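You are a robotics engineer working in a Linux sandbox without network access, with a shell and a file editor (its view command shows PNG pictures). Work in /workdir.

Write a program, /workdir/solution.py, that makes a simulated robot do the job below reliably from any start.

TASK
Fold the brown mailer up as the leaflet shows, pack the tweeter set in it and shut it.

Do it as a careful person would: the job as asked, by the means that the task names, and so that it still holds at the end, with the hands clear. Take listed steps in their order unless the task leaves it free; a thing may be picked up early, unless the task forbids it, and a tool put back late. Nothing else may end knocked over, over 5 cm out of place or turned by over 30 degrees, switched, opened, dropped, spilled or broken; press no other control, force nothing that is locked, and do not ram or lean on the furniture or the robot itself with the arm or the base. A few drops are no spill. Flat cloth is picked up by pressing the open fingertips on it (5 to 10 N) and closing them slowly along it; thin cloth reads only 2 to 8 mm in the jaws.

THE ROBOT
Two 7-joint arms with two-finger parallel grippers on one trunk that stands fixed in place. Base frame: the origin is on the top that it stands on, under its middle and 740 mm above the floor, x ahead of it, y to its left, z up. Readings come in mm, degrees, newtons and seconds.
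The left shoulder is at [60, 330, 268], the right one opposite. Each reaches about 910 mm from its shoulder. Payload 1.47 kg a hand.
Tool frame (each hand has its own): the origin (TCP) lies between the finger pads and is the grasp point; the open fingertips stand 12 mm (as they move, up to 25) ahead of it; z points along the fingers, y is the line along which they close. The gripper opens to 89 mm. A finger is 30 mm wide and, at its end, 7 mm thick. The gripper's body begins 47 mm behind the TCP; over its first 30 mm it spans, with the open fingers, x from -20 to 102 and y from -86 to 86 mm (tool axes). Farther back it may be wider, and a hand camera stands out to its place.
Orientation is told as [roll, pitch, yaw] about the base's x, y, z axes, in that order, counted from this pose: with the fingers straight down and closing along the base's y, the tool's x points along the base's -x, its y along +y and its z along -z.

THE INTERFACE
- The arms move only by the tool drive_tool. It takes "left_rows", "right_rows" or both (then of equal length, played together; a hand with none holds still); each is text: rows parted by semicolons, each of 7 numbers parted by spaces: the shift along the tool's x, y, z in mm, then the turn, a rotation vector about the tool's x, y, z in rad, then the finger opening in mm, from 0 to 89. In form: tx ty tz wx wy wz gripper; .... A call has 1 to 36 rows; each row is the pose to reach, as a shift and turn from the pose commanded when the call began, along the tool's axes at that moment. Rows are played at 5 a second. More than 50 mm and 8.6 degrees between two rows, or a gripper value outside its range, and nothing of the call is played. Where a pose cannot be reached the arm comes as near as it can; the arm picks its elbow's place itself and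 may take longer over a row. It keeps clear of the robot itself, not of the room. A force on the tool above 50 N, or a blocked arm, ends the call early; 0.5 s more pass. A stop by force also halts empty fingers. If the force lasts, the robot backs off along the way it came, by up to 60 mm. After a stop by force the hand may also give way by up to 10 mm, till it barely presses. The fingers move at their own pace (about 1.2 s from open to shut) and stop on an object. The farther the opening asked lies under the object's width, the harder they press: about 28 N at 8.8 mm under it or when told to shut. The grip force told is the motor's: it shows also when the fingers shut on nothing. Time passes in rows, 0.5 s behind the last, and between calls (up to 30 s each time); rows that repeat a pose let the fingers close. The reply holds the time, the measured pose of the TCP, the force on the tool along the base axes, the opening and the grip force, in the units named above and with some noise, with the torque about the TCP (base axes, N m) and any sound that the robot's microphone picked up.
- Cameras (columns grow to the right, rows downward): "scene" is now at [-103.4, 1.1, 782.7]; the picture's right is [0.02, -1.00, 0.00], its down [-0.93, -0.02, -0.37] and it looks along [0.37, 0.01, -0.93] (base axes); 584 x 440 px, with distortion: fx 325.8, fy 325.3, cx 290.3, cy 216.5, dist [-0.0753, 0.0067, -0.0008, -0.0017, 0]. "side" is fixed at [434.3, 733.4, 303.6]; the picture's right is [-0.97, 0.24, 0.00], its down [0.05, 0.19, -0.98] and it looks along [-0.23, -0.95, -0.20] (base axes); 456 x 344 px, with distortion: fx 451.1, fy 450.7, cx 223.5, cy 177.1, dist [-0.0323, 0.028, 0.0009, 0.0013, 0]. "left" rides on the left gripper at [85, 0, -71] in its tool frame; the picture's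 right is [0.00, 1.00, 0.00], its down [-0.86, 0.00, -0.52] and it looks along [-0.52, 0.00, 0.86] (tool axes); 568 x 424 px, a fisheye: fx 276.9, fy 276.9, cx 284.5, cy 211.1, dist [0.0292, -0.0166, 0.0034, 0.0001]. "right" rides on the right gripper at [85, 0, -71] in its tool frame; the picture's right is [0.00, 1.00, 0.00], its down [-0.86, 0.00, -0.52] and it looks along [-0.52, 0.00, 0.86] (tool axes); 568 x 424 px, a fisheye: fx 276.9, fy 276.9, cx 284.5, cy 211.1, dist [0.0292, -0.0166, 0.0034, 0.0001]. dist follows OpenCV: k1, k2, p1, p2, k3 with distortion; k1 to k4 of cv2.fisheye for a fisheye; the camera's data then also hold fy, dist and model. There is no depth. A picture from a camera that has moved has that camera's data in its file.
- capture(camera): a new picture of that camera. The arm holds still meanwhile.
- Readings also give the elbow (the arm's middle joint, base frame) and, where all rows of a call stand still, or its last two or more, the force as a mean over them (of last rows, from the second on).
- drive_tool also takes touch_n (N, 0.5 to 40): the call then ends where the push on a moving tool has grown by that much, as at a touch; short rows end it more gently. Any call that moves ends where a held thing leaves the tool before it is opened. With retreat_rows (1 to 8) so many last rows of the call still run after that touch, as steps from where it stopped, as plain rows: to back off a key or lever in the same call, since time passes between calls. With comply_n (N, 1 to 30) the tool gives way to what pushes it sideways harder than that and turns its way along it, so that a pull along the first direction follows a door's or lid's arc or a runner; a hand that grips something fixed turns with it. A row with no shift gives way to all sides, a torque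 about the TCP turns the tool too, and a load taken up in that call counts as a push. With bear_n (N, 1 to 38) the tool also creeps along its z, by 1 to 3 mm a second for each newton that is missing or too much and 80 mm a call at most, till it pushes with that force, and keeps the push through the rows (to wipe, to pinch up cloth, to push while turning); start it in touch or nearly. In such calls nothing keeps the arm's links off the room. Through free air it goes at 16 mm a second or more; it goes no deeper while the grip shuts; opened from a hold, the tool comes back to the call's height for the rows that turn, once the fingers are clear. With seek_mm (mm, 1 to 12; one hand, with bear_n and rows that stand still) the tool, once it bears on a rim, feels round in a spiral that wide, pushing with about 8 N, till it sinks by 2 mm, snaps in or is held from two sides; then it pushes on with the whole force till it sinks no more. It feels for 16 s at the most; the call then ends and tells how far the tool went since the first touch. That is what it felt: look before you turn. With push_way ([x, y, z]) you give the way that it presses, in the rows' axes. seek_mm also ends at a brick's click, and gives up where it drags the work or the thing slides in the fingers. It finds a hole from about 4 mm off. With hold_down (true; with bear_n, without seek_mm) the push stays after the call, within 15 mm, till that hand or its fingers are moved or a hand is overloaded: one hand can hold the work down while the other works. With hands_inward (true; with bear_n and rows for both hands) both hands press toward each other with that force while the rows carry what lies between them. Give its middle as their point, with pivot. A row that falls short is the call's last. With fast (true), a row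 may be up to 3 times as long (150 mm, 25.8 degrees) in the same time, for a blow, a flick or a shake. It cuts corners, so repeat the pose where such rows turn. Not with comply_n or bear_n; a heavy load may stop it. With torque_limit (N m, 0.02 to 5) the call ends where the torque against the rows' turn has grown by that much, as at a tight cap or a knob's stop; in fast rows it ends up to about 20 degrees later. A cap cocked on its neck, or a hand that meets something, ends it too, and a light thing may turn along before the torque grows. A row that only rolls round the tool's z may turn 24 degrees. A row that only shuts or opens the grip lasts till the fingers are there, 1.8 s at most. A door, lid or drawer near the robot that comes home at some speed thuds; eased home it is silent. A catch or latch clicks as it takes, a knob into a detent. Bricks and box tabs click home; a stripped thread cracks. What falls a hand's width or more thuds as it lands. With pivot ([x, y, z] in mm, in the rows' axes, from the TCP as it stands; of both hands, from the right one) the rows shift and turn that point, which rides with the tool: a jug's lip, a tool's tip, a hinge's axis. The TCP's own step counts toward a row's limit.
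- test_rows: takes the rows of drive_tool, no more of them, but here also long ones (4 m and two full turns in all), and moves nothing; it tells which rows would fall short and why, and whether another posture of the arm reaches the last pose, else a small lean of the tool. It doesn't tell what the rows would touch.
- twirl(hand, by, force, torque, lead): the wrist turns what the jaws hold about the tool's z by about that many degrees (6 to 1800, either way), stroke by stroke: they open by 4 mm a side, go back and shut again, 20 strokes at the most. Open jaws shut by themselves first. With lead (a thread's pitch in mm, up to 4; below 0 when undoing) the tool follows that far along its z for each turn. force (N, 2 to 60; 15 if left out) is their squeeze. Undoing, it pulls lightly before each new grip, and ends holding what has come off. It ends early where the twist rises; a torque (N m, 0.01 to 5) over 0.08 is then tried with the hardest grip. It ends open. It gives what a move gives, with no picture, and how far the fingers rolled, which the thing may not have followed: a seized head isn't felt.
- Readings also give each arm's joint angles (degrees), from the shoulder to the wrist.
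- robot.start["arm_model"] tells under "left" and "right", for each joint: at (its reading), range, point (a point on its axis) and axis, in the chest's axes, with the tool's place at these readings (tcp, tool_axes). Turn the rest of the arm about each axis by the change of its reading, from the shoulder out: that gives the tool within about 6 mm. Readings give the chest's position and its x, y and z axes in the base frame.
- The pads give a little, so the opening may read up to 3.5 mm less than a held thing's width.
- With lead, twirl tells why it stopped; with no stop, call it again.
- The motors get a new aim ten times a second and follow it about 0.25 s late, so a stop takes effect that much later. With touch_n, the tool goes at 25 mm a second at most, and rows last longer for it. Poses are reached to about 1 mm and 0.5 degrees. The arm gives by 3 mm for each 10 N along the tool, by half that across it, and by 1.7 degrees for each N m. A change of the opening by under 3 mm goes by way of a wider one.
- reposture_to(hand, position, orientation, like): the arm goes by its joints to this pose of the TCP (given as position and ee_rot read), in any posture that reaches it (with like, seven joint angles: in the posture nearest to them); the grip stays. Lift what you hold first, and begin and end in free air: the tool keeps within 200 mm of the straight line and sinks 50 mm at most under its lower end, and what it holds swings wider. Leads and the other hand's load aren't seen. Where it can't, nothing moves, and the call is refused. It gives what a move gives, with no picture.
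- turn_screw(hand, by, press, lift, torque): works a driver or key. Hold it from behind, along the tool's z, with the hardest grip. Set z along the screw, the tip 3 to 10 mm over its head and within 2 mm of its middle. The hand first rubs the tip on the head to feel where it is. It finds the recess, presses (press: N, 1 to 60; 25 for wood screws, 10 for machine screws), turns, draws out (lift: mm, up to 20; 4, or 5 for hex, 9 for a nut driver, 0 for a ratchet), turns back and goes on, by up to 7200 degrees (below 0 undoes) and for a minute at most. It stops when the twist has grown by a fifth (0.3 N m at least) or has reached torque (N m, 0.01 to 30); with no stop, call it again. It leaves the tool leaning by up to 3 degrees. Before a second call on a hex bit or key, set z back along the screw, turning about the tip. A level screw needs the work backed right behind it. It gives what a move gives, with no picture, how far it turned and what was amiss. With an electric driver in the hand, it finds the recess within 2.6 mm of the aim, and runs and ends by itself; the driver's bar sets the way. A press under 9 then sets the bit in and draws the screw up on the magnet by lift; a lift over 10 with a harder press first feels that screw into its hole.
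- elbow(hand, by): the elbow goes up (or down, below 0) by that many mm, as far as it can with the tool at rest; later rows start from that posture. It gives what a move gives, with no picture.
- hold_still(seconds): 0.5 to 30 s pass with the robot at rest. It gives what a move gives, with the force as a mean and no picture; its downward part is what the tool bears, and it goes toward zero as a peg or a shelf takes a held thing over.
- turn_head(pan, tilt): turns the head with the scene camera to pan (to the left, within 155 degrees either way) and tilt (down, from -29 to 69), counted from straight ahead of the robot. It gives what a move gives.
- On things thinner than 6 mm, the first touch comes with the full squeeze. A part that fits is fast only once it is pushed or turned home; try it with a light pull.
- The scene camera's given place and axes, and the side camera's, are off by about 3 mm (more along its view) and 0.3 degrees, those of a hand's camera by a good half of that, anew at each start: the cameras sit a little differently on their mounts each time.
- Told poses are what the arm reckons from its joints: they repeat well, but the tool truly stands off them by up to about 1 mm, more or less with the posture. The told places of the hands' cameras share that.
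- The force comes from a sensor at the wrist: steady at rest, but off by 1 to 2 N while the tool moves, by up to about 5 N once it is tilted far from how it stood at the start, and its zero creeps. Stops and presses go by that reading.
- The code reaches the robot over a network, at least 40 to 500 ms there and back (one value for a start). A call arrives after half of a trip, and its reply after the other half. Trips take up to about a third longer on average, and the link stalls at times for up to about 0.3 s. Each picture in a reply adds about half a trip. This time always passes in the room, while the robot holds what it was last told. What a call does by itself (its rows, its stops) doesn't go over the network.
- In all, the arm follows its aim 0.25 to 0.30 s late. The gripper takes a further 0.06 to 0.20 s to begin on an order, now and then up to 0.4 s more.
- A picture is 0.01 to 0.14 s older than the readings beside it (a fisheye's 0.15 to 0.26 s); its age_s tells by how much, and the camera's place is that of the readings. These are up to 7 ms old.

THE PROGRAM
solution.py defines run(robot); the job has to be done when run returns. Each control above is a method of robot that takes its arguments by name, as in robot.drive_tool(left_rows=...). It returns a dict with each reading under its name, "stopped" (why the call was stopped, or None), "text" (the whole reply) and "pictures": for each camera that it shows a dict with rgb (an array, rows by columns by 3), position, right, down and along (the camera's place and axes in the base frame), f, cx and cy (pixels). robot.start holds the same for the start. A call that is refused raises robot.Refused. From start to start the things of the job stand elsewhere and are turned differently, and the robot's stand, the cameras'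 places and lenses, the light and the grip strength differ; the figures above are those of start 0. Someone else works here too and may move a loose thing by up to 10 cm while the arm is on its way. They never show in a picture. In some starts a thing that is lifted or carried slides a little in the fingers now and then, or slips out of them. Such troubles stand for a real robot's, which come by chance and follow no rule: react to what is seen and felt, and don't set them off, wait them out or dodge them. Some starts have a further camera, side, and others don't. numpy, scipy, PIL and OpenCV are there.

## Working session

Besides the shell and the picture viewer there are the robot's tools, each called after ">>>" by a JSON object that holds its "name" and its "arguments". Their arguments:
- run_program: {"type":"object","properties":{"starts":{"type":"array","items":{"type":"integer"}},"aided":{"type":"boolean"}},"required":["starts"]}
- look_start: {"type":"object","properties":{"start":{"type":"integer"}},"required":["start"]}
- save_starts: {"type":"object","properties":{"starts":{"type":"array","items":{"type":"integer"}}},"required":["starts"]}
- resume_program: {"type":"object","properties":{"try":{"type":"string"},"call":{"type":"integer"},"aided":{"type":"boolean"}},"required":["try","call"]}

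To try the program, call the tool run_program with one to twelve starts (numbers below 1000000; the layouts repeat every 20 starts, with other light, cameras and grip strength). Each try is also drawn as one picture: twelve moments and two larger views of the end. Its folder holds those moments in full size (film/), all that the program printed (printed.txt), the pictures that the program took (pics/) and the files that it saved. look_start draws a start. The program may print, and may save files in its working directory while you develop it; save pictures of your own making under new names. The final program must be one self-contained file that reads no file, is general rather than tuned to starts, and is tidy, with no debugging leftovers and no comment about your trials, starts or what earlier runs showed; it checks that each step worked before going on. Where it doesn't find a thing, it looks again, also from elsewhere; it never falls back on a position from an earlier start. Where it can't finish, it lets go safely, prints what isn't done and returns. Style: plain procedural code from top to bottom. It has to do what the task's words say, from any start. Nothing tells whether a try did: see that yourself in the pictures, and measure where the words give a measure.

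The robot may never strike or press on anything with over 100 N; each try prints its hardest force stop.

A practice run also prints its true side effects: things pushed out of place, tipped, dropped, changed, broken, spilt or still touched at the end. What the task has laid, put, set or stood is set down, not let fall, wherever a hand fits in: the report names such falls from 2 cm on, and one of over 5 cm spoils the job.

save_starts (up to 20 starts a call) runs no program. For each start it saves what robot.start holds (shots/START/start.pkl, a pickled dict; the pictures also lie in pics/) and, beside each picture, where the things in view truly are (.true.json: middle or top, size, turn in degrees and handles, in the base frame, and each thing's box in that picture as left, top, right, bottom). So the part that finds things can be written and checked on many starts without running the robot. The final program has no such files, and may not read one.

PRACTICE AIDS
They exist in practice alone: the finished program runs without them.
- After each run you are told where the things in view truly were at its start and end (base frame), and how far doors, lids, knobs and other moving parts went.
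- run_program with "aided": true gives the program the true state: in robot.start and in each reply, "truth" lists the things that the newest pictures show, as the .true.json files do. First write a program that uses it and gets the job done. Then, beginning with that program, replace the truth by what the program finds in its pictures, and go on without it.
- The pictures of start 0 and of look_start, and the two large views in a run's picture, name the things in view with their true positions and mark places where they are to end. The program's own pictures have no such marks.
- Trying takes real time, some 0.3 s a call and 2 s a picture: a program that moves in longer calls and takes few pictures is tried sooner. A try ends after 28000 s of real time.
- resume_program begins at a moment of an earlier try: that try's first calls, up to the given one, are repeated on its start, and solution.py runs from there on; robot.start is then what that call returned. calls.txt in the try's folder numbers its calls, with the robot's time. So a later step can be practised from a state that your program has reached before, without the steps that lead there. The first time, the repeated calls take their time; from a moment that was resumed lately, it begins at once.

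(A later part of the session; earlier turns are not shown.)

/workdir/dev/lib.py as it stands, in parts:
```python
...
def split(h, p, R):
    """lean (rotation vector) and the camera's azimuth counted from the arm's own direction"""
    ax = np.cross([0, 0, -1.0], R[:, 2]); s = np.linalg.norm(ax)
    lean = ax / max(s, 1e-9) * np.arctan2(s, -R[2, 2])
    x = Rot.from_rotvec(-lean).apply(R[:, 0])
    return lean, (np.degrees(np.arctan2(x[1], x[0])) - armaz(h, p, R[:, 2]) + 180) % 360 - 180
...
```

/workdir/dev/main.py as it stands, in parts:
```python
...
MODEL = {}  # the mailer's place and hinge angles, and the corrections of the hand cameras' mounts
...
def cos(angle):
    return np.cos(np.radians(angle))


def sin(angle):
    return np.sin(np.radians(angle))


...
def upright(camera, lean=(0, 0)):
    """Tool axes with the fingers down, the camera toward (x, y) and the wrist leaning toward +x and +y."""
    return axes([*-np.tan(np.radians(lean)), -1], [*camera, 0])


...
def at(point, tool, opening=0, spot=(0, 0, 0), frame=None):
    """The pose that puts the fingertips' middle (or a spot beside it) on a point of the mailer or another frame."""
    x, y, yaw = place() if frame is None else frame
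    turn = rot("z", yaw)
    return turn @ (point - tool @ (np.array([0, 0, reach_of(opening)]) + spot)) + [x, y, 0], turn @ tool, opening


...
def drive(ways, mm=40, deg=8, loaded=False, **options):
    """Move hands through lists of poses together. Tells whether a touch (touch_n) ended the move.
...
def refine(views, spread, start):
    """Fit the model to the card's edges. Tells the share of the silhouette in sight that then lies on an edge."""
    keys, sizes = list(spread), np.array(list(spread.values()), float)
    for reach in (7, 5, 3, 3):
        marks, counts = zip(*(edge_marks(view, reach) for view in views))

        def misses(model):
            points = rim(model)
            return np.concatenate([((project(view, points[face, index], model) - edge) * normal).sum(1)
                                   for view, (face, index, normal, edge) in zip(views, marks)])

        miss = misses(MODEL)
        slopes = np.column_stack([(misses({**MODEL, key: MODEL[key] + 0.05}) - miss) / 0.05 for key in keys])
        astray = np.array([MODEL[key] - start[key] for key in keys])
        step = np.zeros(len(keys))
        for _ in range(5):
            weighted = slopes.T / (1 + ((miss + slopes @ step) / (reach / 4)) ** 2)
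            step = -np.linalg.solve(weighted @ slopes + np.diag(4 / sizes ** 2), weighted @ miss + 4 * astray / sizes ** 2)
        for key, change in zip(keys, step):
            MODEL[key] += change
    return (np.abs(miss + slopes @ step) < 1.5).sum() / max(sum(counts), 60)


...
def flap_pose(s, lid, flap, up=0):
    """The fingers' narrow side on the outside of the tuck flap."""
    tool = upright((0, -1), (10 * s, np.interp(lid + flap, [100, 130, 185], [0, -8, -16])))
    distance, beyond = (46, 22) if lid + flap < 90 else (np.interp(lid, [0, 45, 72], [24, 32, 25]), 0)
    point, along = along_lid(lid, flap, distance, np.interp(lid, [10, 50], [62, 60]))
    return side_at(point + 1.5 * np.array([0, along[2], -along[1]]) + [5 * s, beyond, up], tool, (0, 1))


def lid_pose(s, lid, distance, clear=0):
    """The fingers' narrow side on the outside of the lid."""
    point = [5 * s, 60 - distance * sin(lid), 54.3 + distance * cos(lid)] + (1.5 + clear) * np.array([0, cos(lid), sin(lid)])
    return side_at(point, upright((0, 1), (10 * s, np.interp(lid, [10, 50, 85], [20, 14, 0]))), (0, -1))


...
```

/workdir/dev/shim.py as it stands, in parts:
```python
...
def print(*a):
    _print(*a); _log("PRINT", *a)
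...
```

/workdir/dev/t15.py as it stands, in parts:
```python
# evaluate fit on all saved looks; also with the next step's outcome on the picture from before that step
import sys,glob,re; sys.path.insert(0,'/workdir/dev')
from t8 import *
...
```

```bash
cd /workdir; python3 - <<'E'
import ast,re,collections
src=open('dev/main.py').read(); t=ast.parse(src)
names=collections.Counter(n.id for n in ast.walk(t) if isinstance(n,ast.Name) and isinstance(n.ctx,ast.Load))
for n in t.body:
    if isinstance(n,ast.FunctionDef) and not names[n.name]: print('unused fn',n.name)
    if isinstance(n,ast.Assign):
        for x in n.targets:
            if isinstance(x,ast.Name) and not names[x.id]: print('unused const',x.id)
for f in ast.walk(t):
    if isinstance(f,ast.FunctionDef):
        loads={n.id for n in ast.walk(f) if isinstance(n,ast.Name) and isinstance(n.ctx,ast.Load)}
        stores={n.id for n in ast.walk(f) if isinstance(n,ast.Name) and isinstance(n.ctx,ast.Store)}|{a.arg for a in f.args.args}
        u=stores-loads-{'_'}
        if u: print(f.name,'unused',u)
print([ (i+1,len(l)) for i,l in enumerate(src.split('\n')) if len(l)>120])
E
grep -n "#" dev/main.py | grep -v "# ------"; dev/tr 068_start137 560 640 170 | grep -v "capture\|fly<\|reposture" | head -60
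```

```text
unused fn run
[(609, 123), (1224, 121), (1288, 121), (1406, 125), (1422, 122), (1425, 130), (1488, 121), (1495, 125)]
20:TRAVEL_Z = 272  # the TCP clears the upright lid at this height
23:FLAT_STATION = np.array([208.0, -145.0, 0.0])  # a place (x, y, yaw) where both arms reach the flat blank
25:# The robot's own posts as (x, y, radius, height), and a hand as balls (x, y, z, radius) in its tool frame.
78:BOT = {}    # the robot, its last readings, the clicks heard, and what each hand was last told
79:MODEL = {}  # the mailer's place and hinge angles, and the corrections of the hand cameras' mounts
80:ROOM = {}   # what is known of the table and of the tweeter set
908:    cramped = cost + (100 if start[0] > 160 else 1)  # the cost of the same drags with the arms close to the robot
#560 1200.8 come_in<pinch_front L[-44.4 -56.6 30.9] F[-0.2 -0.4 -0.2] g42 q[-13 -14 82 155 41 25 121] |
#561 1202.5 pinch<pinch_front L[-44.6 -56.4 29.8] F[-0.5 -0.5 -0.2] g3 | M=274,-45,-91
#562 1204.1 bear<hold_front L[-42.6 -55.7 29.7] F[-0.2 0.1 2. ] g3 | M=274,-47,-91
#571 1228.7 come_in<fold_wing R[130.6 78.9 98.2] F[0.6 0.3 -0.8] g0 q[-18 -8 9 159 67 65 32] |
#572 1235.8 fold_wing<fold_up R[72.1 57.4 108.2] F[4.3 -0.3 -0.8] g10 | M=276,-44,-90 rw=157
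#573 1241.4 fold_wing<fold_up L[-48.1 -55.5 29.1] F[-3. 0.8 4.9] g3 R[71.4 57.7 108.2] F[2.6 -0.5 -0.7] g10 | M=275,-44,-90 LID=-3 rw=159
#574 1244.2 fold_wing<fold_up R[159. 57.7 112.6] F[0.2 0.5 -0.8] g48 | M=274,-47,-91 LID=-1 rw=93
#582 == STEP 15 folding the tuck flap
#585 1272.8 come_in<fold_tuck R[45.4 56.3 192.7] F[0.5 0.6 -0.5] g56 q[4 -26 34 140 16 62 -61] | M=274,-47,-91
#586 1274.6 pinch<fold_tuck R[45.6 56.3 189.7] F[1.1 0.2 -0.3] g3 | M=274,-46,-91
#587 1279.9 fold_tuck<fold_up R[44.8 134.1 127.2] F[1. 2. 4.1] g3 | M=273,-46,-91 BW=83 LID=-51 TF=113 li=99
#588 1286.5 fold_tuck<fold_up L[-46.3 -57. 27.8] F[0. -1.2 0.7] g3 R[44.9 134.1 126.9] F[0.9 1.8 3.4] g3 |
#589 1289.0 fold_tuck<fold_up R[45.7 90. 175.6] F[0.3 1.9 1.6] g3 | M=273,-47,-91 LID=-16 TF=58
#590 1291.1 fold_tuck<fold_up R[45.6 89.4 175.6] F[0.3 0.4 -0.6] g44 | M=275,-46,-91 LID=-22
#591 1292.2 fold_tuck<fold_up R[45.4 53.6 225.2] F[0.4 0.6 -0.9] g44 |
#594 1300.7 release<withdraw L[-47.1 -57.2 25.2] F[-0.6 -0.7 -0.4] g30 |
#595 1301.9 release<withdraw L[-51. -56.8 51. ] F[-0.6 -0.9 -0.5] g30 |
#596 1303.7 release<withdraw L[-51.8 -56.8 246.2] F[-0.9 -0.8 -0.6] g30 |
#613 == STEP 16 packing the tweeter set
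#617 1353.5 take_tweeter<pack_tweeter L[-391.9 -35.5 20.6] F[-0.5 -0.9 1.4] g82 TOUCH | TW=257,266,19,2 tilt0
#618 1354.8 release<withdraw L[-392.4 -30.8 45.1] F[-0.5 -1. -0.3] g82 |
#619 1356.8 release<withdraw L[-391.9 -30.7 257.8] F[-0.6 -0.9 -0.6] g82 |
#626 1370.6 take_tweeter<pack_tweeter L[-312.5 -19.1 18.6] F[-0.5 -0.8 -0.1] g82 |
#627 1372.3 take_tweeter<pack_tweeter L[-312.4 -20.3 12.2] F[-0.4 -1.4 -0.1] g57 | TW=257,267,19,2 tilt0
#628 1373.3 take_tweeter<pack_tweeter L[-312.6 -20.9 22.4] F[-0.4 -0.9 -2.4] g57 | TW=256,267,29,2 tilt0
#629 1377.2 pack_tweeter<<module> L[-190. -24.7 23.2] F[-0.5 -1. -0.3] g58 | TW=251,146,19,88 tilt0
#630 1379.5 pack_tweeter<<module> L[-89.5 -25. 81.4] F[-0.9 -0.7 -0.8] g35 q[9 -26 48 159 45 38 108] STOP stopped in row 9 (left hand): the held thing left the tool; the 
#631 1380.7 release<withdraw L[-95.3 -25.3 106.5] F[-0.9 -1. -0.7] g35 |
#632 1382.4 release<withdraw L[-96.4 -25. 248. ] F[-1.1 -0.7 -0.5] g35 |
```

View /workdir/runs/068_start137/film.png

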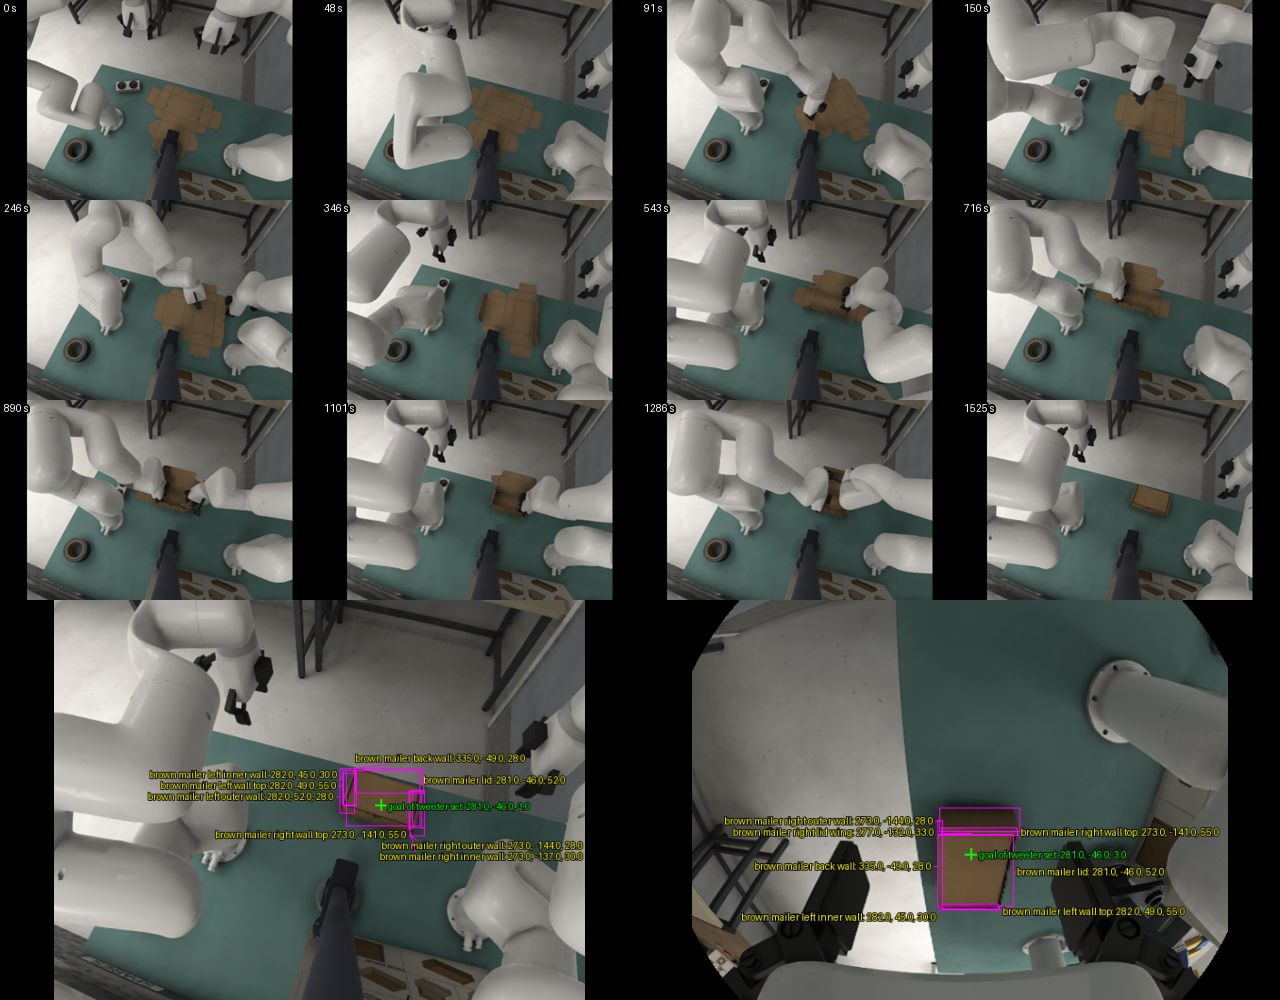

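```bash
cd /workdir; sed -n '/^#630 /p' runs/068_start137/trace.txt; dev/tr 068_start137 633 665 190 | grep -v "fly<\|reposture" | head -40; grep -A12 "STEP 16" runs/068_start137/log.txt | cut -c1-200; cat runs/068_start137/printed.txt; ls runs/068_start137 | grep -v "view_\|fit_\|state_"; grep -h "held thing left the tool; trying\|came down on the tw\|missed the tw" runs/06[0-8]*/printed.txt | sort | uniq -c
```

```text
#630 1379.5 pack_tweeter<<module> L[-89.5 -25. 81.4] F[-0.9 -0.7 -0.8] g35 q[9 -26 48 159 45 38 108] STOP stopped in row 9 (left hand): the held thing left the tool; the commanded pose is now the measu | TW=254,146,19,89 tilt0
#636 capture<check_tweeter |
#637 capture<check_tweeter |
#640 capture<spot_tweeter |
#641 1399.0 take_tweeter<pack_tweeter L[-192.6 -20.5 15.2] F[-0.5 -0.5 -0.3] g82 |
#642 1400.6 take_tweeter<pack_tweeter L[-192.6 -20.5 8.7] F[-0.3 -0.7 0.8] g57 | TW=256,146,19,89 tilt0
#643 1401.8 take_tweeter<pack_tweeter L[-192.5 -20.7 18.5] F[-0.8 -0.5 -2.3] g57 | TW=255,146,29,89 tilt0
#644 1402.7 pack_tweeter<<module> L[-190.3 -24.6 18.7] F[-0.8 -0.3 -2.2] g57 | TW=251,144,29,89 tilt0
#645 1405.7 pack_tweeter<<module> L[-0.3 -1.2 74.4] F[-0.7 -0.4 -2.3] g57 | TW=272,-46,85,89 tilt0
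#646 1410.0 set_down<pack_tweeter L[-0.8 -1.3 11.7] F[-0.4 -0.3 -2.5] g57 TOUCH | TW=272,-46,22,89 tilt0
#647 1411.2 set_down<pack_tweeter L[-0.7 -1.2 14.2] F[-0.4 -0.4 -0.4] g68 |
#648 1412.7 set_down<pack_tweeter L[-1. -1.2 88.8] F[-0.4 -0.3 -0.7] g68 |
#649 1413.8 pack_tweeter<<module> L[-0.3 -26.6 134.2] F[-0.3 -0.6 -0.8] g68 |
#650 capture<spot_tweeter |
#650 == STEP 17 shutting the lid
#651 1415.3 release<withdraw L[0. -26.8 159.1] F[-0.3 -0.7 -0.9] g68 |
#652 1416.8 release<withdraw L[-0.4 -26.8 252.9] F[-0.5 -0.6 -0.3] g68 |
#660 1440.0 shut_lid<<module> L[-5.8 7.5 155.2] F[-1. -1.2 2.8] g0 | LID=13 TF=101
#663 1446.0 shut_lid<<module> R[4.4 67.1 126.8] F[0. 3.9 -0.5] g0 | TW=271,-46,22,89 tilt0 LID=15
#664 1452.0 shut_lid<<module> L[-6.2 -50.2 88.6] F[-0.6 -4.1 0.8] g0 R[4.9 45.5 75.9] F[-0.1 1.5 3.7] g0 | M=276,-46,-92 TW=273,-46,22,88 tilt0 BW=85 LID=59 TF=108
#665 1454.7 shut_lid<<module> L[-6.1 -56.7 57.2] F[-0.7 -4.2 -0.3] g0 R[4.9 39.7 67.2] F[2.1 5.1 4.6] g0 | TW=274,-46,22,88 tilt0 LID=76
#613 1343 == STEP 16 packing the tweeter set
#613 1343 grasp [ 0.   0.  12.1] [-0.2 -0.  -1. ] cam [ 1.   0.  -0.2] [array([251.1, 144.2,  89.1]), array([248.3, -45.8,  89.1]), array([271.3, -46.2,  89.1])]
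#616 1349 tweeter [0.74, 0.83] 0.1s [241. 346.   0.] err [ 1. -0.  0.]
#617 1354 PRINT packing the tweeter set: the fingers came down on the tweeter set; trying again
#623 1361 tweeter [0.74, 0.8] 0.3s [257.3 267.2   2. ] err [0.3 1.2 0. ]
#623 1361 grasp [ 0.   0.  12.1] [-0.2 -0.  -1. ] cam [ 1.   0.  -0.2] [array([251.1, 144.2,  89.1]), array([248.3, -45.8,  89.1]), array([271.3, -46.2,  89.1])]
#625 1366 tweeter [0.72, 0.86] 0.1s [257.2 266.3   2. ] err [0.2 0.3 0. ]
#630 1380 PRINT packing the tweeter set: stopped in row 9 (left hand): the held thing left the tool; trying again
#637 1387 tweeter [0.79, 0.82] 0.2s [255.2 146.2 -91. ] err [1.2 0.2 0. ]
#637 1387 grasp [0. 0. 9.] [-0. -0. -1.] cam [1. 0. 0.] [array([251.1, 144.2, -90.9]), array([248.3, -45.8, -90.9]), array([271.3, -46.2, -90.9])]
#640 1395 tweeter [0.82, 0.85] 0.1s [255.1 146.2 -91. ] err [1.1 0.2 0. ]
#650 1414 tweeter [0.72, 0.79] 0.1s [271.3 -46.2 -91. ] err [-0.7 -0.2  0. ]
#650 1414 == STEP 17 shutting the lid
packing the tweeter set: the fingers came down on the tweeter set; trying again
packing the tweeter set: stopped in row 9 (left hand): the held thing left the tool; trying again
The tweeter set is packed and the mailer is shut.
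calls.txt
film
film.png
log.txt
pics
printed.txt
solution.py
trace.txt
      2 moving the tweeter set aside: the fingers came down on the tweeter set; trying again
      1 packing the tweeter set: stopped in row 9 (left hand): the held thing left the tool; trying again
      1 packing the tweeter set: the fingers came down on the tweeter set; trying again
```

```bash
cd /workdir; for n in 609 1224 1288 1406 1422 1425 1488 1495; do sed -n "$((n-1)),$((n+1))p" dev/main.py; echo ---; done
```

```text
            weighted = slopes.T / (1 + ((miss + slopes @ step) / (reach / 4)) ** 2)
            step = -np.linalg.solve(weighted @ slopes + np.diag(4 / sizes ** 2), weighted @ miss + 4 * astray / sizes ** 2)
        for key, change in zip(keys, step):
---
        tool = upright((-s * np.interp(angle, [30, 90], [0, 0.35]), -1),
                       (s * np.interp(angle, [30, 60, 160], [36, 31, 33]), np.interp(angle, [30, 70, 130], [8, 0, -10])))
    else:
---
    opening = (outer - inner) / cos(lean)
    return at([s * (inner + outer) / 2, -12, height - opening / 2 * sin(lean)], upright((0, -1), (lean * s, 0)), opening)

---
    """The fingers' narrow side on the outside of the lid."""
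    point = [5 * s, 60 - distance * sin(lid), 54.3 + distance * cos(lid)] + (1.5 + clear) * np.array([0, cos(lid), sin(lid)])
    return side_at(point, upright((0, 1), (10 * s, np.interp(lid, [10, 50, 85], [20, 14, 0]))), (0, -1))
---
    go(pusher, lid_pose(-s, 8, 78))
    spots = ((14, 102), (20, 103), (28, 104), (36, 106), (44, 109), (52, 114), (58, 117), (64, 118), (68, 118), (72, 118))
    for part in (spots[:6], spots[6:]):
---
        if drive({guide: [flap_pose(s, *spot) for spot in part],
                  pusher: [lid_pose(-s, lid + np.interp(lid, [20, 50], [0, 3]), np.interp(lid, [8, 20, 48, 72], [78, 70, 38, 40]))
                           for lid, _ in part]}, mm=4, touch_n=16):
---
    for s in (-last, last):
        rolled_up = {("outer", s): 89.5, ("top", s): 80.5, ("inner", s): 98.5, ("back ear", s): 90, ("front ear", s): 90}
        step("rolling a side wall", lambda: roll_side(s), lambda: ROOM.get(("latched", s)) and MODEL["outer", s] > 68,
---
        step("folding a wing in", lambda: fold_wing(s), lambda: MODEL["wing", s] > 80, {("wing", s): 95})
    step("folding the tuck flap", lambda: fold_tuck(-last), lambda: MODEL["flap"] > 35, {"flap": 59, "lid": -22, "back": 83})

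---
```

```bash
cd /workdir; python3 - <<'E'
import sys; sys.path.insert(0,'/workdir/dev'); from ed import *
sub('p2','''            step = -np.linalg.solve(weighted @ slopes + np.diag(4 / sizes ** 2), weighted @ miss + 4 * astray / sizes ** 2)
''','''            step = -np.linalg.solve(weighted @ slopes + np.diag(stiffness), weighted @ miss + stiffness * astray)
''')
sub('p2','''    keys, sizes = list(spread), np.array(list(spread.values()), float)
''','''    keys, stiffness = list(spread), 4 / np.array(list(spread.values()), float) ** 2
''')
sub('p4','''        tool = upright((-s * np.interp(angle, [30, 90], [0, 0.35]), -1),
                       (s * np.interp(angle, [30, 60, 160], [36, 31, 33]), np.interp(angle, [30, 70, 130], [8, 0, -10])))
''','''        lean = s * np.interp(angle, [30, 60, 160], [36, 31, 33]), np.interp(angle, [30, 70, 130], [8, 0, -10])
        tool = upright((-s * np.interp(angle, [30, 90], [0, 0.35]), -1), lean)
''')
sub('p4','''    return at([s * (inner + outer) / 2, -12, height - opening / 2 * sin(lean)], upright((0, -1), (lean * s, 0)), opening)
''','''    middle = [s * (inner + outer) / 2, -12, height - opening / 2 * sin(lean)]
    return at(middle, upright((0, -1), (lean * s, 0)), opening)
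''')
sub('p4','''    point = [5 * s, 60 - distance * sin(lid), 54.3 + distance * cos(lid)] + (1.5 + clear) * np.array([0, cos(lid), sin(lid)])
''','''    outside = (1.5 + clear) * np.array([0, cos(lid), sin(lid)])
    point = [5 * s, 60 - distance * sin(lid), 54.3 + distance * cos(lid)] + outside
''')
sub('p4','''    spots = ((14, 102), (20, 103), (28, 104), (36, 106), (44, 109), (52, 114), (58, 117), (64, 118), (68, 118), (72, 118))
    for part in (spots[:6], spots[6:]):
        if drive({guide: [flap_pose(s, *spot) for spot in part],
                  pusher: [lid_pose(-s, lid + np.interp(lid, [20, 50], [0, 3]), np.interp(lid, [8, 20, 48, 72], [78, 70, 38, 40]))
                           for lid, _ in part]}, mm=4, touch_n=16):
''','''    for spots in (((14, 102), (20, 103), (28, 104), (36, 106), (44, 109), (52, 114)),
                  ((58, 117), (64, 118), (68, 118), (72, 118))):
        pushing = [lid_pose(-s, lid + np.interp(lid, [20, 50], [0, 3]), np.interp(lid, [8, 20, 48, 72], [78, 70, 38, 40]))
                   for lid, _ in spots]
        if drive({guide: [flap_pose(s, *spot) for spot in spots], pusher: pushing}, mm=4, touch_n=16):
''')
sub('p4','''        pushing = [lid_pose(-s, lid + np.interp(lid, [20, 50], [0, 3]), np.interp(lid, [8, 20, 48, 72], [78, 70, 38, 40]))
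                   for lid, _ in spots]
''','''        pushing = [lid_pose(-s, lid + np.interp(lid, [20, 50], [0, 3]),
                            np.interp(lid, [8, 20, 48, 72], [78, 70, 38, 40])) for lid, _ in spots]
''')
sub('p9','''        rolled_up = {("outer", s): 89.5, ("top", s): 80.5, ("inner", s): 98.5, ("back ear", s): 90, ("front ear", s): 90}
''','''        rolled_up = {("outer", s): 89.5, ("top", s): 80.5, ("inner", s): 98.5,
                     ("back ear", s): 90, ("front ear", s): 90}
''')
sub('p9','''lambda: MODEL["flap"] > 35, {"flap": 59, "lid": -22, "back": 83})
''','''lambda: MODEL["flap"] > 35,
         {"flap": 59, "lid": -22, "back": 83})
''')
E
dev/mk; awk 'length>120{print FILENAME": "FNR": "length}' dev/main.py; diff dev/good_068.py dev/main.py; grep -n "sizes" dev/main.py; tail -c 300 dev/main.py; grep -n -B3 -A1 "^# -----" dev/main.py | cut -c1-80
```

```text
594c594
<     keys, sizes = list(spread), np.array(list(spread.values()), float)
---
>     keys, stiffness = list(spread), 4 / np.array(list(spread.values()), float) ** 2
609c609
<             step = -np.linalg.solve(weighted @ slopes + np.diag(4 / sizes ** 2), weighted @ miss + 4 * astray / sizes ** 2)
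---
>             step = -np.linalg.solve(weighted @ slopes + np.diag(stiffness), weighted @ miss + stiffness * astray)
1223,1224c1223,1224
<         tool = upright((-s * np.interp(angle, [30, 90], [0, 0.35]), -1),
<                        (s * np.interp(angle, [30, 60, 160], [36, 31, 33]), np.interp(angle, [30, 70, 130], [8, 0, -10])))
---
>         lean = s * np.interp(angle, [30, 60, 160], [36, 31, 33]), np.interp(angle, [30, 70, 130], [8, 0, -10])
>         tool = upright((-s * np.interp(angle, [30, 90], [0, 0.35]), -1), lean)
1288c1288,1289
<     return at([s * (inner + outer) / 2, -12, height - opening / 2 * sin(lean)], upright((0, -1), (lean * s, 0)), opening)
---
>     middle = [s * (inner + outer) / 2, -12, height - opening / 2 * sin(lean)]
>     return at(middle, upright((0, -1), (lean * s, 0)), opening)
1406c1407,1408
<     point = [5 * s, 60 - distance * sin(lid), 54.3 + distance * cos(lid)] + (1.5 + clear) * np.array([0, cos(lid), sin(lid)])
---
>     outside = (1.5 + clear) * np.array([0, cos(lid), sin(lid)])
>     point = [5 * s, 60 - distance * sin(lid), 54.3 + distance * cos(lid)] + outside
1422,1426c1424,1428
<     spots = ((14, 102), (20, 103), (28, 104), (36, 106), (44, 109), (52, 114), (58, 117), (64, 118), (68, 118), (72, 118))
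<     for part in (spots[:6], spots[6:]):
<         if drive({guide: [flap_pose(s, *spot) for spot in part],
<                   pusher: [lid_pose(-s, lid + np.interp(lid, [20, 50], [0, 3]), np.interp(lid, [8, 20, 48, 72], [78, 70, 38, 40]))
<                            for lid, _ in part]}, mm=4, touch_n=16):
---
>     for spots in (((14, 102), (20, 103), (28, 104), (36, 106), (44, 109), (52, 114)),
>                   ((58, 117), (64, 118), (68, 118), (72, 118))):
>         pushing = [lid_pose(-s, lid + np.interp(lid, [20, 50], [0, 3]),
>                             np.interp(lid, [8, 20, 48, 72], [78, 70, 38, 40])) for lid, _ in spots]
>         if drive({guide: [flap_pose(s, *spot) for spot in spots], pusher: pushing}, mm=4, touch_n=16):
1488c1490,1491
<         rolled_up = {("outer", s): 89.5, ("top", s): 80.5, ("inner", s): 98.5, ("back ear", s): 90, ("front ear", s): 90}
---
>         rolled_up = {("outer", s): 89.5, ("top", s): 80.5, ("inner", s): 98.5,
>                      ("back ear", s): 90, ("front ear", s): 90}
1495c1498,1499
<     step("folding the tuck flap", lambda: fold_tuck(-last), lambda: MODEL["flap"] > 35, {"flap": 59, "lid": -22, "back": 83})
---
>     step("folding the tuck flap", lambda: fold_tuck(-last), lambda: MODEL["flap"] > 35,
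>          {"flap": 59, "lid": -22, "back": 83})
238:    """Cut the hands' ways into rows that run together and keep within the step sizes."""
": 93, "back": 87, "flap": 86})
        print("The tweeter set is packed and the mailer is shut.")
    except (Unfinished, Mishap, robot.Refused) as trouble:
        print("Not done: %s, and what follows it." % trouble)
        with contextlib.suppress(Mishap, robot.Refused):
            withdraw()
88-    """A step could not be done."""
89-
90-
91:# ---------------------------------------------------------------- geometry
92-
--
197-            frames[..., 1:2] + s * points[:, 0] + c * points[:, 1])
198-
199-
200:# ---------------------------------------------------------------- moving
201-
--
479-    release(second)
480-    for hand in freest_first():
481-        rest(hand)
482:# ---------------------------------------------------------------- seeing
483-
--
722-    return np.array([x, y, yaw]) if score > 0.6 else None
723-
724-
725:# ---------------------------------------------------------------- setting t
726-
--
978-        MODEL.update(start)
979-
980-
981:# ---------------------------------------------------------------- holding a
982-
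--
1078-        withdraw()
1079-
1080-
1081:# ---------------------------------------------------------------- the fron
1082-
--
1214-    withdraw()
1215-
1216-
1217:# ---------------------------------------------------------------- the ears
1218-
--
1318-    ROOM["latched", s] = BOT["clicks"] > heard
1319-
1320-
1321:# ---------------------------------------------------------------- the lid,
1322-
--
1435-    withdraw()
1436-
1437-
1438:# ---------------------------------------------------------------- the job
1439-
```

```bash
cd /workdir; printf '\n\n' >> dev/p1.py; dev/mk; cp dev/main.py solution.py; cp dev/main.py dev/final_a.py; python3 -m py_compile solution.py; sed -n 479,486p solution.py; grep -n "open(\|truth\|pickle\|import " solution.py; md5sum solution.py
```

```text
    release(second)
    for hand in freest_first():
        rest(hand)


# ---------------------------------------------------------------- seeing

def project(view, points, model=MODEL):
7:import contextlib
8:import itertools
9:import re
11:import cv2
12:import numpy as np
13:from scipy.spatial.transform import Rotation
f698614b7dede6c8d2218f19daadd7e3  solution.py
```

>>> {"name": "run_program", "arguments": {"starts": [200,201,202,203,204,206,208,209,210,211,213,215]}}

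```text
start 200: the program ran to its end; ended at 1572 s after 691 calls; force stops 0; side effects: none; picture: runs/069_start200/film.png
truly, at the start (base frame, mm): brown mailer middle [227.0, -166.0, 2.0], turned 115.0 degrees; tweeter set middle [171.0, 163.0, 19.0], turned -160.0 degrees; brown mailer inside top [223.0, -167.0, 3.0], turned 115.0 degrees; brown mailer left inner wall middle [304.0, -333.0, 2.0], turned to 0.0 degrees (shut 90.0, open 0.0); brown mailer left wall top middle [291.0, -306.0, 2.0], turned to 0.0 degrees (shut 90.0, open 0.0); brown mailer left front ear middle [351.0, -240.0, 2.0], turned to -0.0 degrees (shut 90.0, open 0.0); brown mailer left outer wall middle [279.0, -279.0, 2.0], turned to -0.0 degrees (shut 90.0, open 0.0); brown mailer front wall middle [302.0, -131.0, 2.0], turned to 0.0 degrees (shut 90.0, open 0.0); brown mailer left back ear middle [202.0, -309.0, 2.0], turned to 0.0 degrees (shut 90.0, open 0.0); brown mailer right front ear middle [251.0, -23.0, 2.0], turned to -0.0 degrees (shut 90.0, open 0.0); brown mailer right outer wall middle [174.0, -52.0, 2.0], turned to -0.0 degrees (shut 90.0, open 0.0); brown mailer left lid wing middle [120.0, -331.0, 2.0], turned to 0.0 degrees (shut 90.0, open 0.0); brown mailer right wall top middle [162.0, -25.0, 2.0], turned to 0.0 degrees (shut 90.0, open 0.0); brown mailer right inner wall middle [150.0, 2.0, 2.0], turned to 0.0 degrees (shut 90.0, open 0.0)
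truly, at the end (base frame, mm): brown mailer middle [266.0, -47.0, 2.0], turned -91.0 degrees; tweeter set middle [264.0, -44.0, 22.0], turned 89.0 degrees; brown mailer inside top [270.0, -47.0, 3.0], turned -91.0 degrees; brown mailer right wall top middle [264.0, -142.0, 55.0], turned to 80.4 degrees (shut 90.0, open 0.0); brown mailer right back ear middle [297.0, -143.0, 28.0], turned to 89.5 degrees (shut 90.0, open 0.0); brown mailer right outer wall middle [264.0, -146.0, 28.0], turned to 89.5 degrees (shut 90.0, open 0.0); brown mailer right inner wall middle [264.0, -139.0, 30.0], turned to 98.7 degrees (shut 90.0, open 0.0); brown mailer right lid wing middle [268.0, -131.0, 33.0], turned to 99.6 degrees (shut 90.0, open 0.0); brown mailer right front ear middle [232.0, -142.0, 27.0], turned to 89.5 degrees (shut 90.0, open 0.0); brown mailer left wall top middle [269.0, 48.0, 55.0], turned to 80.7 degrees (shut 90.0, open 0.0); brown mailer lid middle [270.0, -47.0, 52.0], turned to 95.0 degrees (shut 90.0, open 0.0); brown mailer left outer wall middle [269.0, 51.0, 28.0], turned to 89.5 degrees (shut 90.0, open 0.0); brown mailer back wall middle [324.0, -49.0, 28.0], turned to 87.4 degrees (shut 90.0, open 0.0); brown mailer left back ear middle [301.0, 47.0, 28.0], turned to 89.5 degrees (shut 90.0, open 0.0); brown mailer left inner wall middle [268.0, 44.0, 30.0], turned to 98.4 degrees (shut 90.0, open 0.0); brown mailer left lid wing middle [272.0, 38.0, 33.0], turned to 94.5 degrees (shut 90.0, open 0.0)
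truly, parts that move: brown mailer left inner wall turns from 90 (shut) to 0 (open) degrees: 0 at the start, -0.5 to 109.9 on the way, 98.4 at the end; brown mailer left wall top turns from 90 (shut) to 0 (open) degrees: 0 at the start, -0.5 to 98.1 on the way, 80.7 at the end; brown mailer left front ear turns from 90 (shut) to 0 (open) degrees: -0 at the start, -55.4 to 148 on the way, 89.5 at the end; brown mailer left outer wall turns from 90 (shut) to 0 (open) degrees: -0 at the start, -0 to 90.5 on the way, 89.5 at the end; brown mailer front wall turns from 90 (shut) to 0 (open) degrees: 0 at the start, 0 to 153.7 on the way, 90.1 at the end; brown mailer left back ear turns from 90 (shut) to 0 (open) degrees: 0 at the start, -28 to 150.7 on the way, 89.5 at the end; brown mailer right front ear turns from 90 (shut) to 0 (open) degrees: -0 at the start, -55.4 to 150.9 on the way, 89.5 at the end; brown mailer right outer wall turns from 90 (shut) to 0 (open) degrees: -0 at the start, -0.1 to 90.5 on the way, 89.5 at the end
The tweeter set is packed and the mailer is shut.

start 201: the program ran to its end; ended at 1500 s after 703 calls; force stops 1, the hardest at 50 N; side effects: none; picture: runs/069_start201/film.png
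truly, at the start (base frame, mm): brown mailer middle [199.0, -104.0, 2.0], turned 103.0 degrees; tweeter set middle [203.0, 166.0, 19.0], turned -177.0 degrees; brown mailer inside top [196.0, -105.0, 3.0], turned 103.0 degrees; brown mailer right front ear middle [252.0, 31.0, 2.0], turned to -0.0 degrees (shut 90.0, open 0.0); brown mailer front wall middle [280.0, -85.0, 2.0], turned to 0.0 degrees (shut 90.0, open 0.0); brown mailer left front ear middle [306.0, -202.0, 2.0], turned to -0.0 degrees (shut 90.0, open 0.0); brown mailer right outer wall middle [171.0, 18.0, 2.0], turned to -0.0 degrees (shut 90.0, open 0.0); brown mailer right wall top middle [165.0, 47.0, 2.0], turned to 0.0 degrees (shut 90.0, open 0.0); brown mailer right inner wall middle [158.0, 76.0, 2.0], turned to 0.0 degrees (shut 90.0, open 0.0); brown mailer left inner wall middle [241.0, -283.0, 2.0], turned to 0.0 degrees (shut 90.0, open 0.0); brown mailer left wall top middle [234.0, -255.0, 2.0], turned to 0.0 degrees (shut 90.0, open 0.0); brown mailer left outer wall middle [228.0, -226.0, 2.0], turned to -0.0 degrees (shut 90.0, open 0.0); brown mailer right back ear middle [93.0, -6.0, 2.0], turned to 0.0 degrees (shut 90.0, open 0.0)
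truly, at the end (base frame, mm): brown mailer middle [272.0, -45.0, 2.0], turned -91.0 degrees; tweeter set middle [268.0, -43.0, 22.0], turned 89.0 degrees; brown mailer inside top [276.0, -45.0, 3.0], turned -91.0 degrees; brown mailer right wall top middle [271.0, -140.0, 55.0], turned to 79.9 degrees (shut 90.0, open 0.0); brown mailer right outer wall middle [271.0, -143.0, 28.0], turned to 89.5 degrees (shut 90.0, open 0.0); brown mailer right back ear middle [304.0, -140.0, 28.0], turned to 89.5 degrees (shut 90.0, open 0.0); brown mailer right inner wall middle [271.0, -136.0, 30.0], turned to 99.2 degrees (shut 90.0, open 0.0); brown mailer right lid wing middle [274.0, -129.0, 33.0], turned to 98.9 degrees (shut 90.0, open 0.0); brown mailer right front ear middle [239.0, -140.0, 27.0], turned to 89.5 degrees (shut 90.0, open 0.0); brown mailer left wall top middle [273.0, 50.0, 55.0], turned to 80.2 degrees (shut 90.0, open 0.0); brown mailer lid middle [276.0, -45.0, 52.0], turned to 94.5 degrees (shut 90.0, open 0.0); brown mailer left outer wall middle [273.0, 54.0, 28.0], turned to 89.5 degrees (shut 90.0, open 0.0); brown mailer left back ear middle [306.0, 50.0, 28.0], turned to 89.5 degrees (shut 90.0, open 0.0); brown mailer left inner wall middle [273.0, 46.0, 30.0], turned to 99.0 degrees (shut 90.0, open 0.0); brown mailer left lid wing middle [276.0, 41.0, 33.0], turned to 94.2 degrees (shut 90.0, open 0.0); brown mailer back wall middle [329.0, -46.0, 28.0], turned to 87.6 degrees (shut 90.0, open 0.0)
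truly, parts that move: brown mailer right front ear turns from 90 (shut) to 0 (open) degrees: -0 at the start, -49.5 to 150.7 on the way, 89.5 at the end; brown mailer front wall turns from 90 (shut) to 0 (open) degrees: 0 at the start, 0 to 152 on the way, 90.3 at the end; brown mailer left front ear turns from 90 (shut) to 0 (open) degrees: -0 at the start, -49.5 to 151.4 on the way, 89.5 at the end; brown mailer right outer wall turns from 90 (shut) to 0 (open) degrees: -0 at the start, -0.1 to 90.5 on the way, 89.5 at the end; brown mailer right wall top turns from 90 (shut) to 0 (open) degrees: 0 at the start, 0 to 98.1 on the way, 79.9 at the end; brown mailer right inner wall turns from 90 (shut) to 0 (open) degrees: 0 at the start, -0.4 to 110.1 on the way, 99.2 at the end; brown mailer left inner wall turns from 90 (shut) to 0 (open) degrees: 0 at the start, -0.5 to 106.5 on the way, 99 at the end; brown mailer left wall top turns from 90 (shut) to 0 (open) degrees: 0 at the start, -0.6 to 98.3 on the way, 80.2 at the end
packing the tweeter set: stopped in row 10 (left hand): the held thing left the tool; trying again
The tweeter set is packed and the mailer is shut.

start 202: the program ran to its end; ended at 1428 s after 668 calls; force stops 0; side effects: none; picture: runs/069_start202/film.png
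truly, at the start (base frame, mm): brown mailer middle [188.0, -150.0, 2.0], turned 104.0 degrees; tweeter set middle [218.0, 144.0, 19.0], turned 36.0 degrees; brown mailer inside top [184.0, -151.0, 3.0], turned 104.0 degrees; brown mailer right front ear middle [238.0, -14.0, 2.0], turned to -0.0 degrees (shut 90.0, open 0.0); brown mailer front wall middle [268.0, -130.0, 2.0], turned to 0.0 degrees (shut 90.0, open 0.0); brown mailer left front ear middle [297.0, -246.0, 2.0], turned to -0.0 degrees (shut 90.0, open 0.0); brown mailer right outer wall middle [157.0, -29.0, 2.0], turned to -0.0 degrees (shut 90.0, open 0.0); brown mailer right wall top middle [150.0, 0.0, 2.0], turned to 0.0 degrees (shut 90.0, open 0.0); brown mailer right inner wall middle [143.0, 28.0, 2.0], turned to 0.0 degrees (shut 90.0, open 0.0); brown mailer left inner wall middle [233.0, -329.0, 2.0], turned to 0.0 degrees (shut 90.0, open 0.0); brown mailer left outer wall middle [219.0, -272.0, 2.0], turned to -0.0 degrees (shut 90.0, open 0.0)
truly, at the end (base frame, mm): brown mailer middle [275.0, -43.0, 2.0], turned -91.0 degrees; tweeter set middle [272.0, -42.0, 22.0], turned 89.0 degrees; brown mailer inside top [279.0, -43.0, 3.0], turned -91.0 degrees; brown mailer right wall top middle [274.0, -138.0, 55.0], turned to 80.8 degrees (shut 90.0, open 0.0); brown mailer right outer wall middle [274.0, -141.0, 28.0], turned to 89.5 degrees (shut 90.0, open 0.0); brown mailer right back ear middle [306.0, -138.0, 28.0], turned to 89.5 degrees (shut 90.0, open 0.0); brown mailer right lid wing middle [277.0, -129.0, 33.0], turned to 92.6 degrees (shut 90.0, open 0.0); brown mailer right inner wall middle [274.0, -134.0, 30.0], turned to 98.3 degrees (shut 90.0, open 0.0); brown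 mailer right front ear middle [242.0, -137.0, 27.0], turned to 89.5 degrees (shut 90.0, open 0.0); brown mailer left wall top middle [276.0, 53.0, 55.0], turned to 80.5 degrees (shut 90.0, open 0.0); brown mailer lid middle [278.0, -43.0, 53.0], turned to 93.9 degrees (shut 90.0, open 0.0); brown mailer left outer wall middle [276.0, 56.0, 28.0], turned to 89.5 degrees (shut 90.0, open 0.0); brown mailer left back ear middle [309.0, 52.0, 28.0], turned to 89.5 degrees (shut 90.0, open 0.0); brown mailer left inner wall middle [276.0, 49.0, 30.0], turned to 98.6 degrees (shut 90.0, open 0.0); brown mailer left front ear middle [244.0, 53.0, 27.0], turned to 89.5 degrees (shut 90.0, open 0.0); brown mailer back wall middle [332.0, -43.0, 28.0], turned to 88.1 degrees (shut 90.0, open 0.0)
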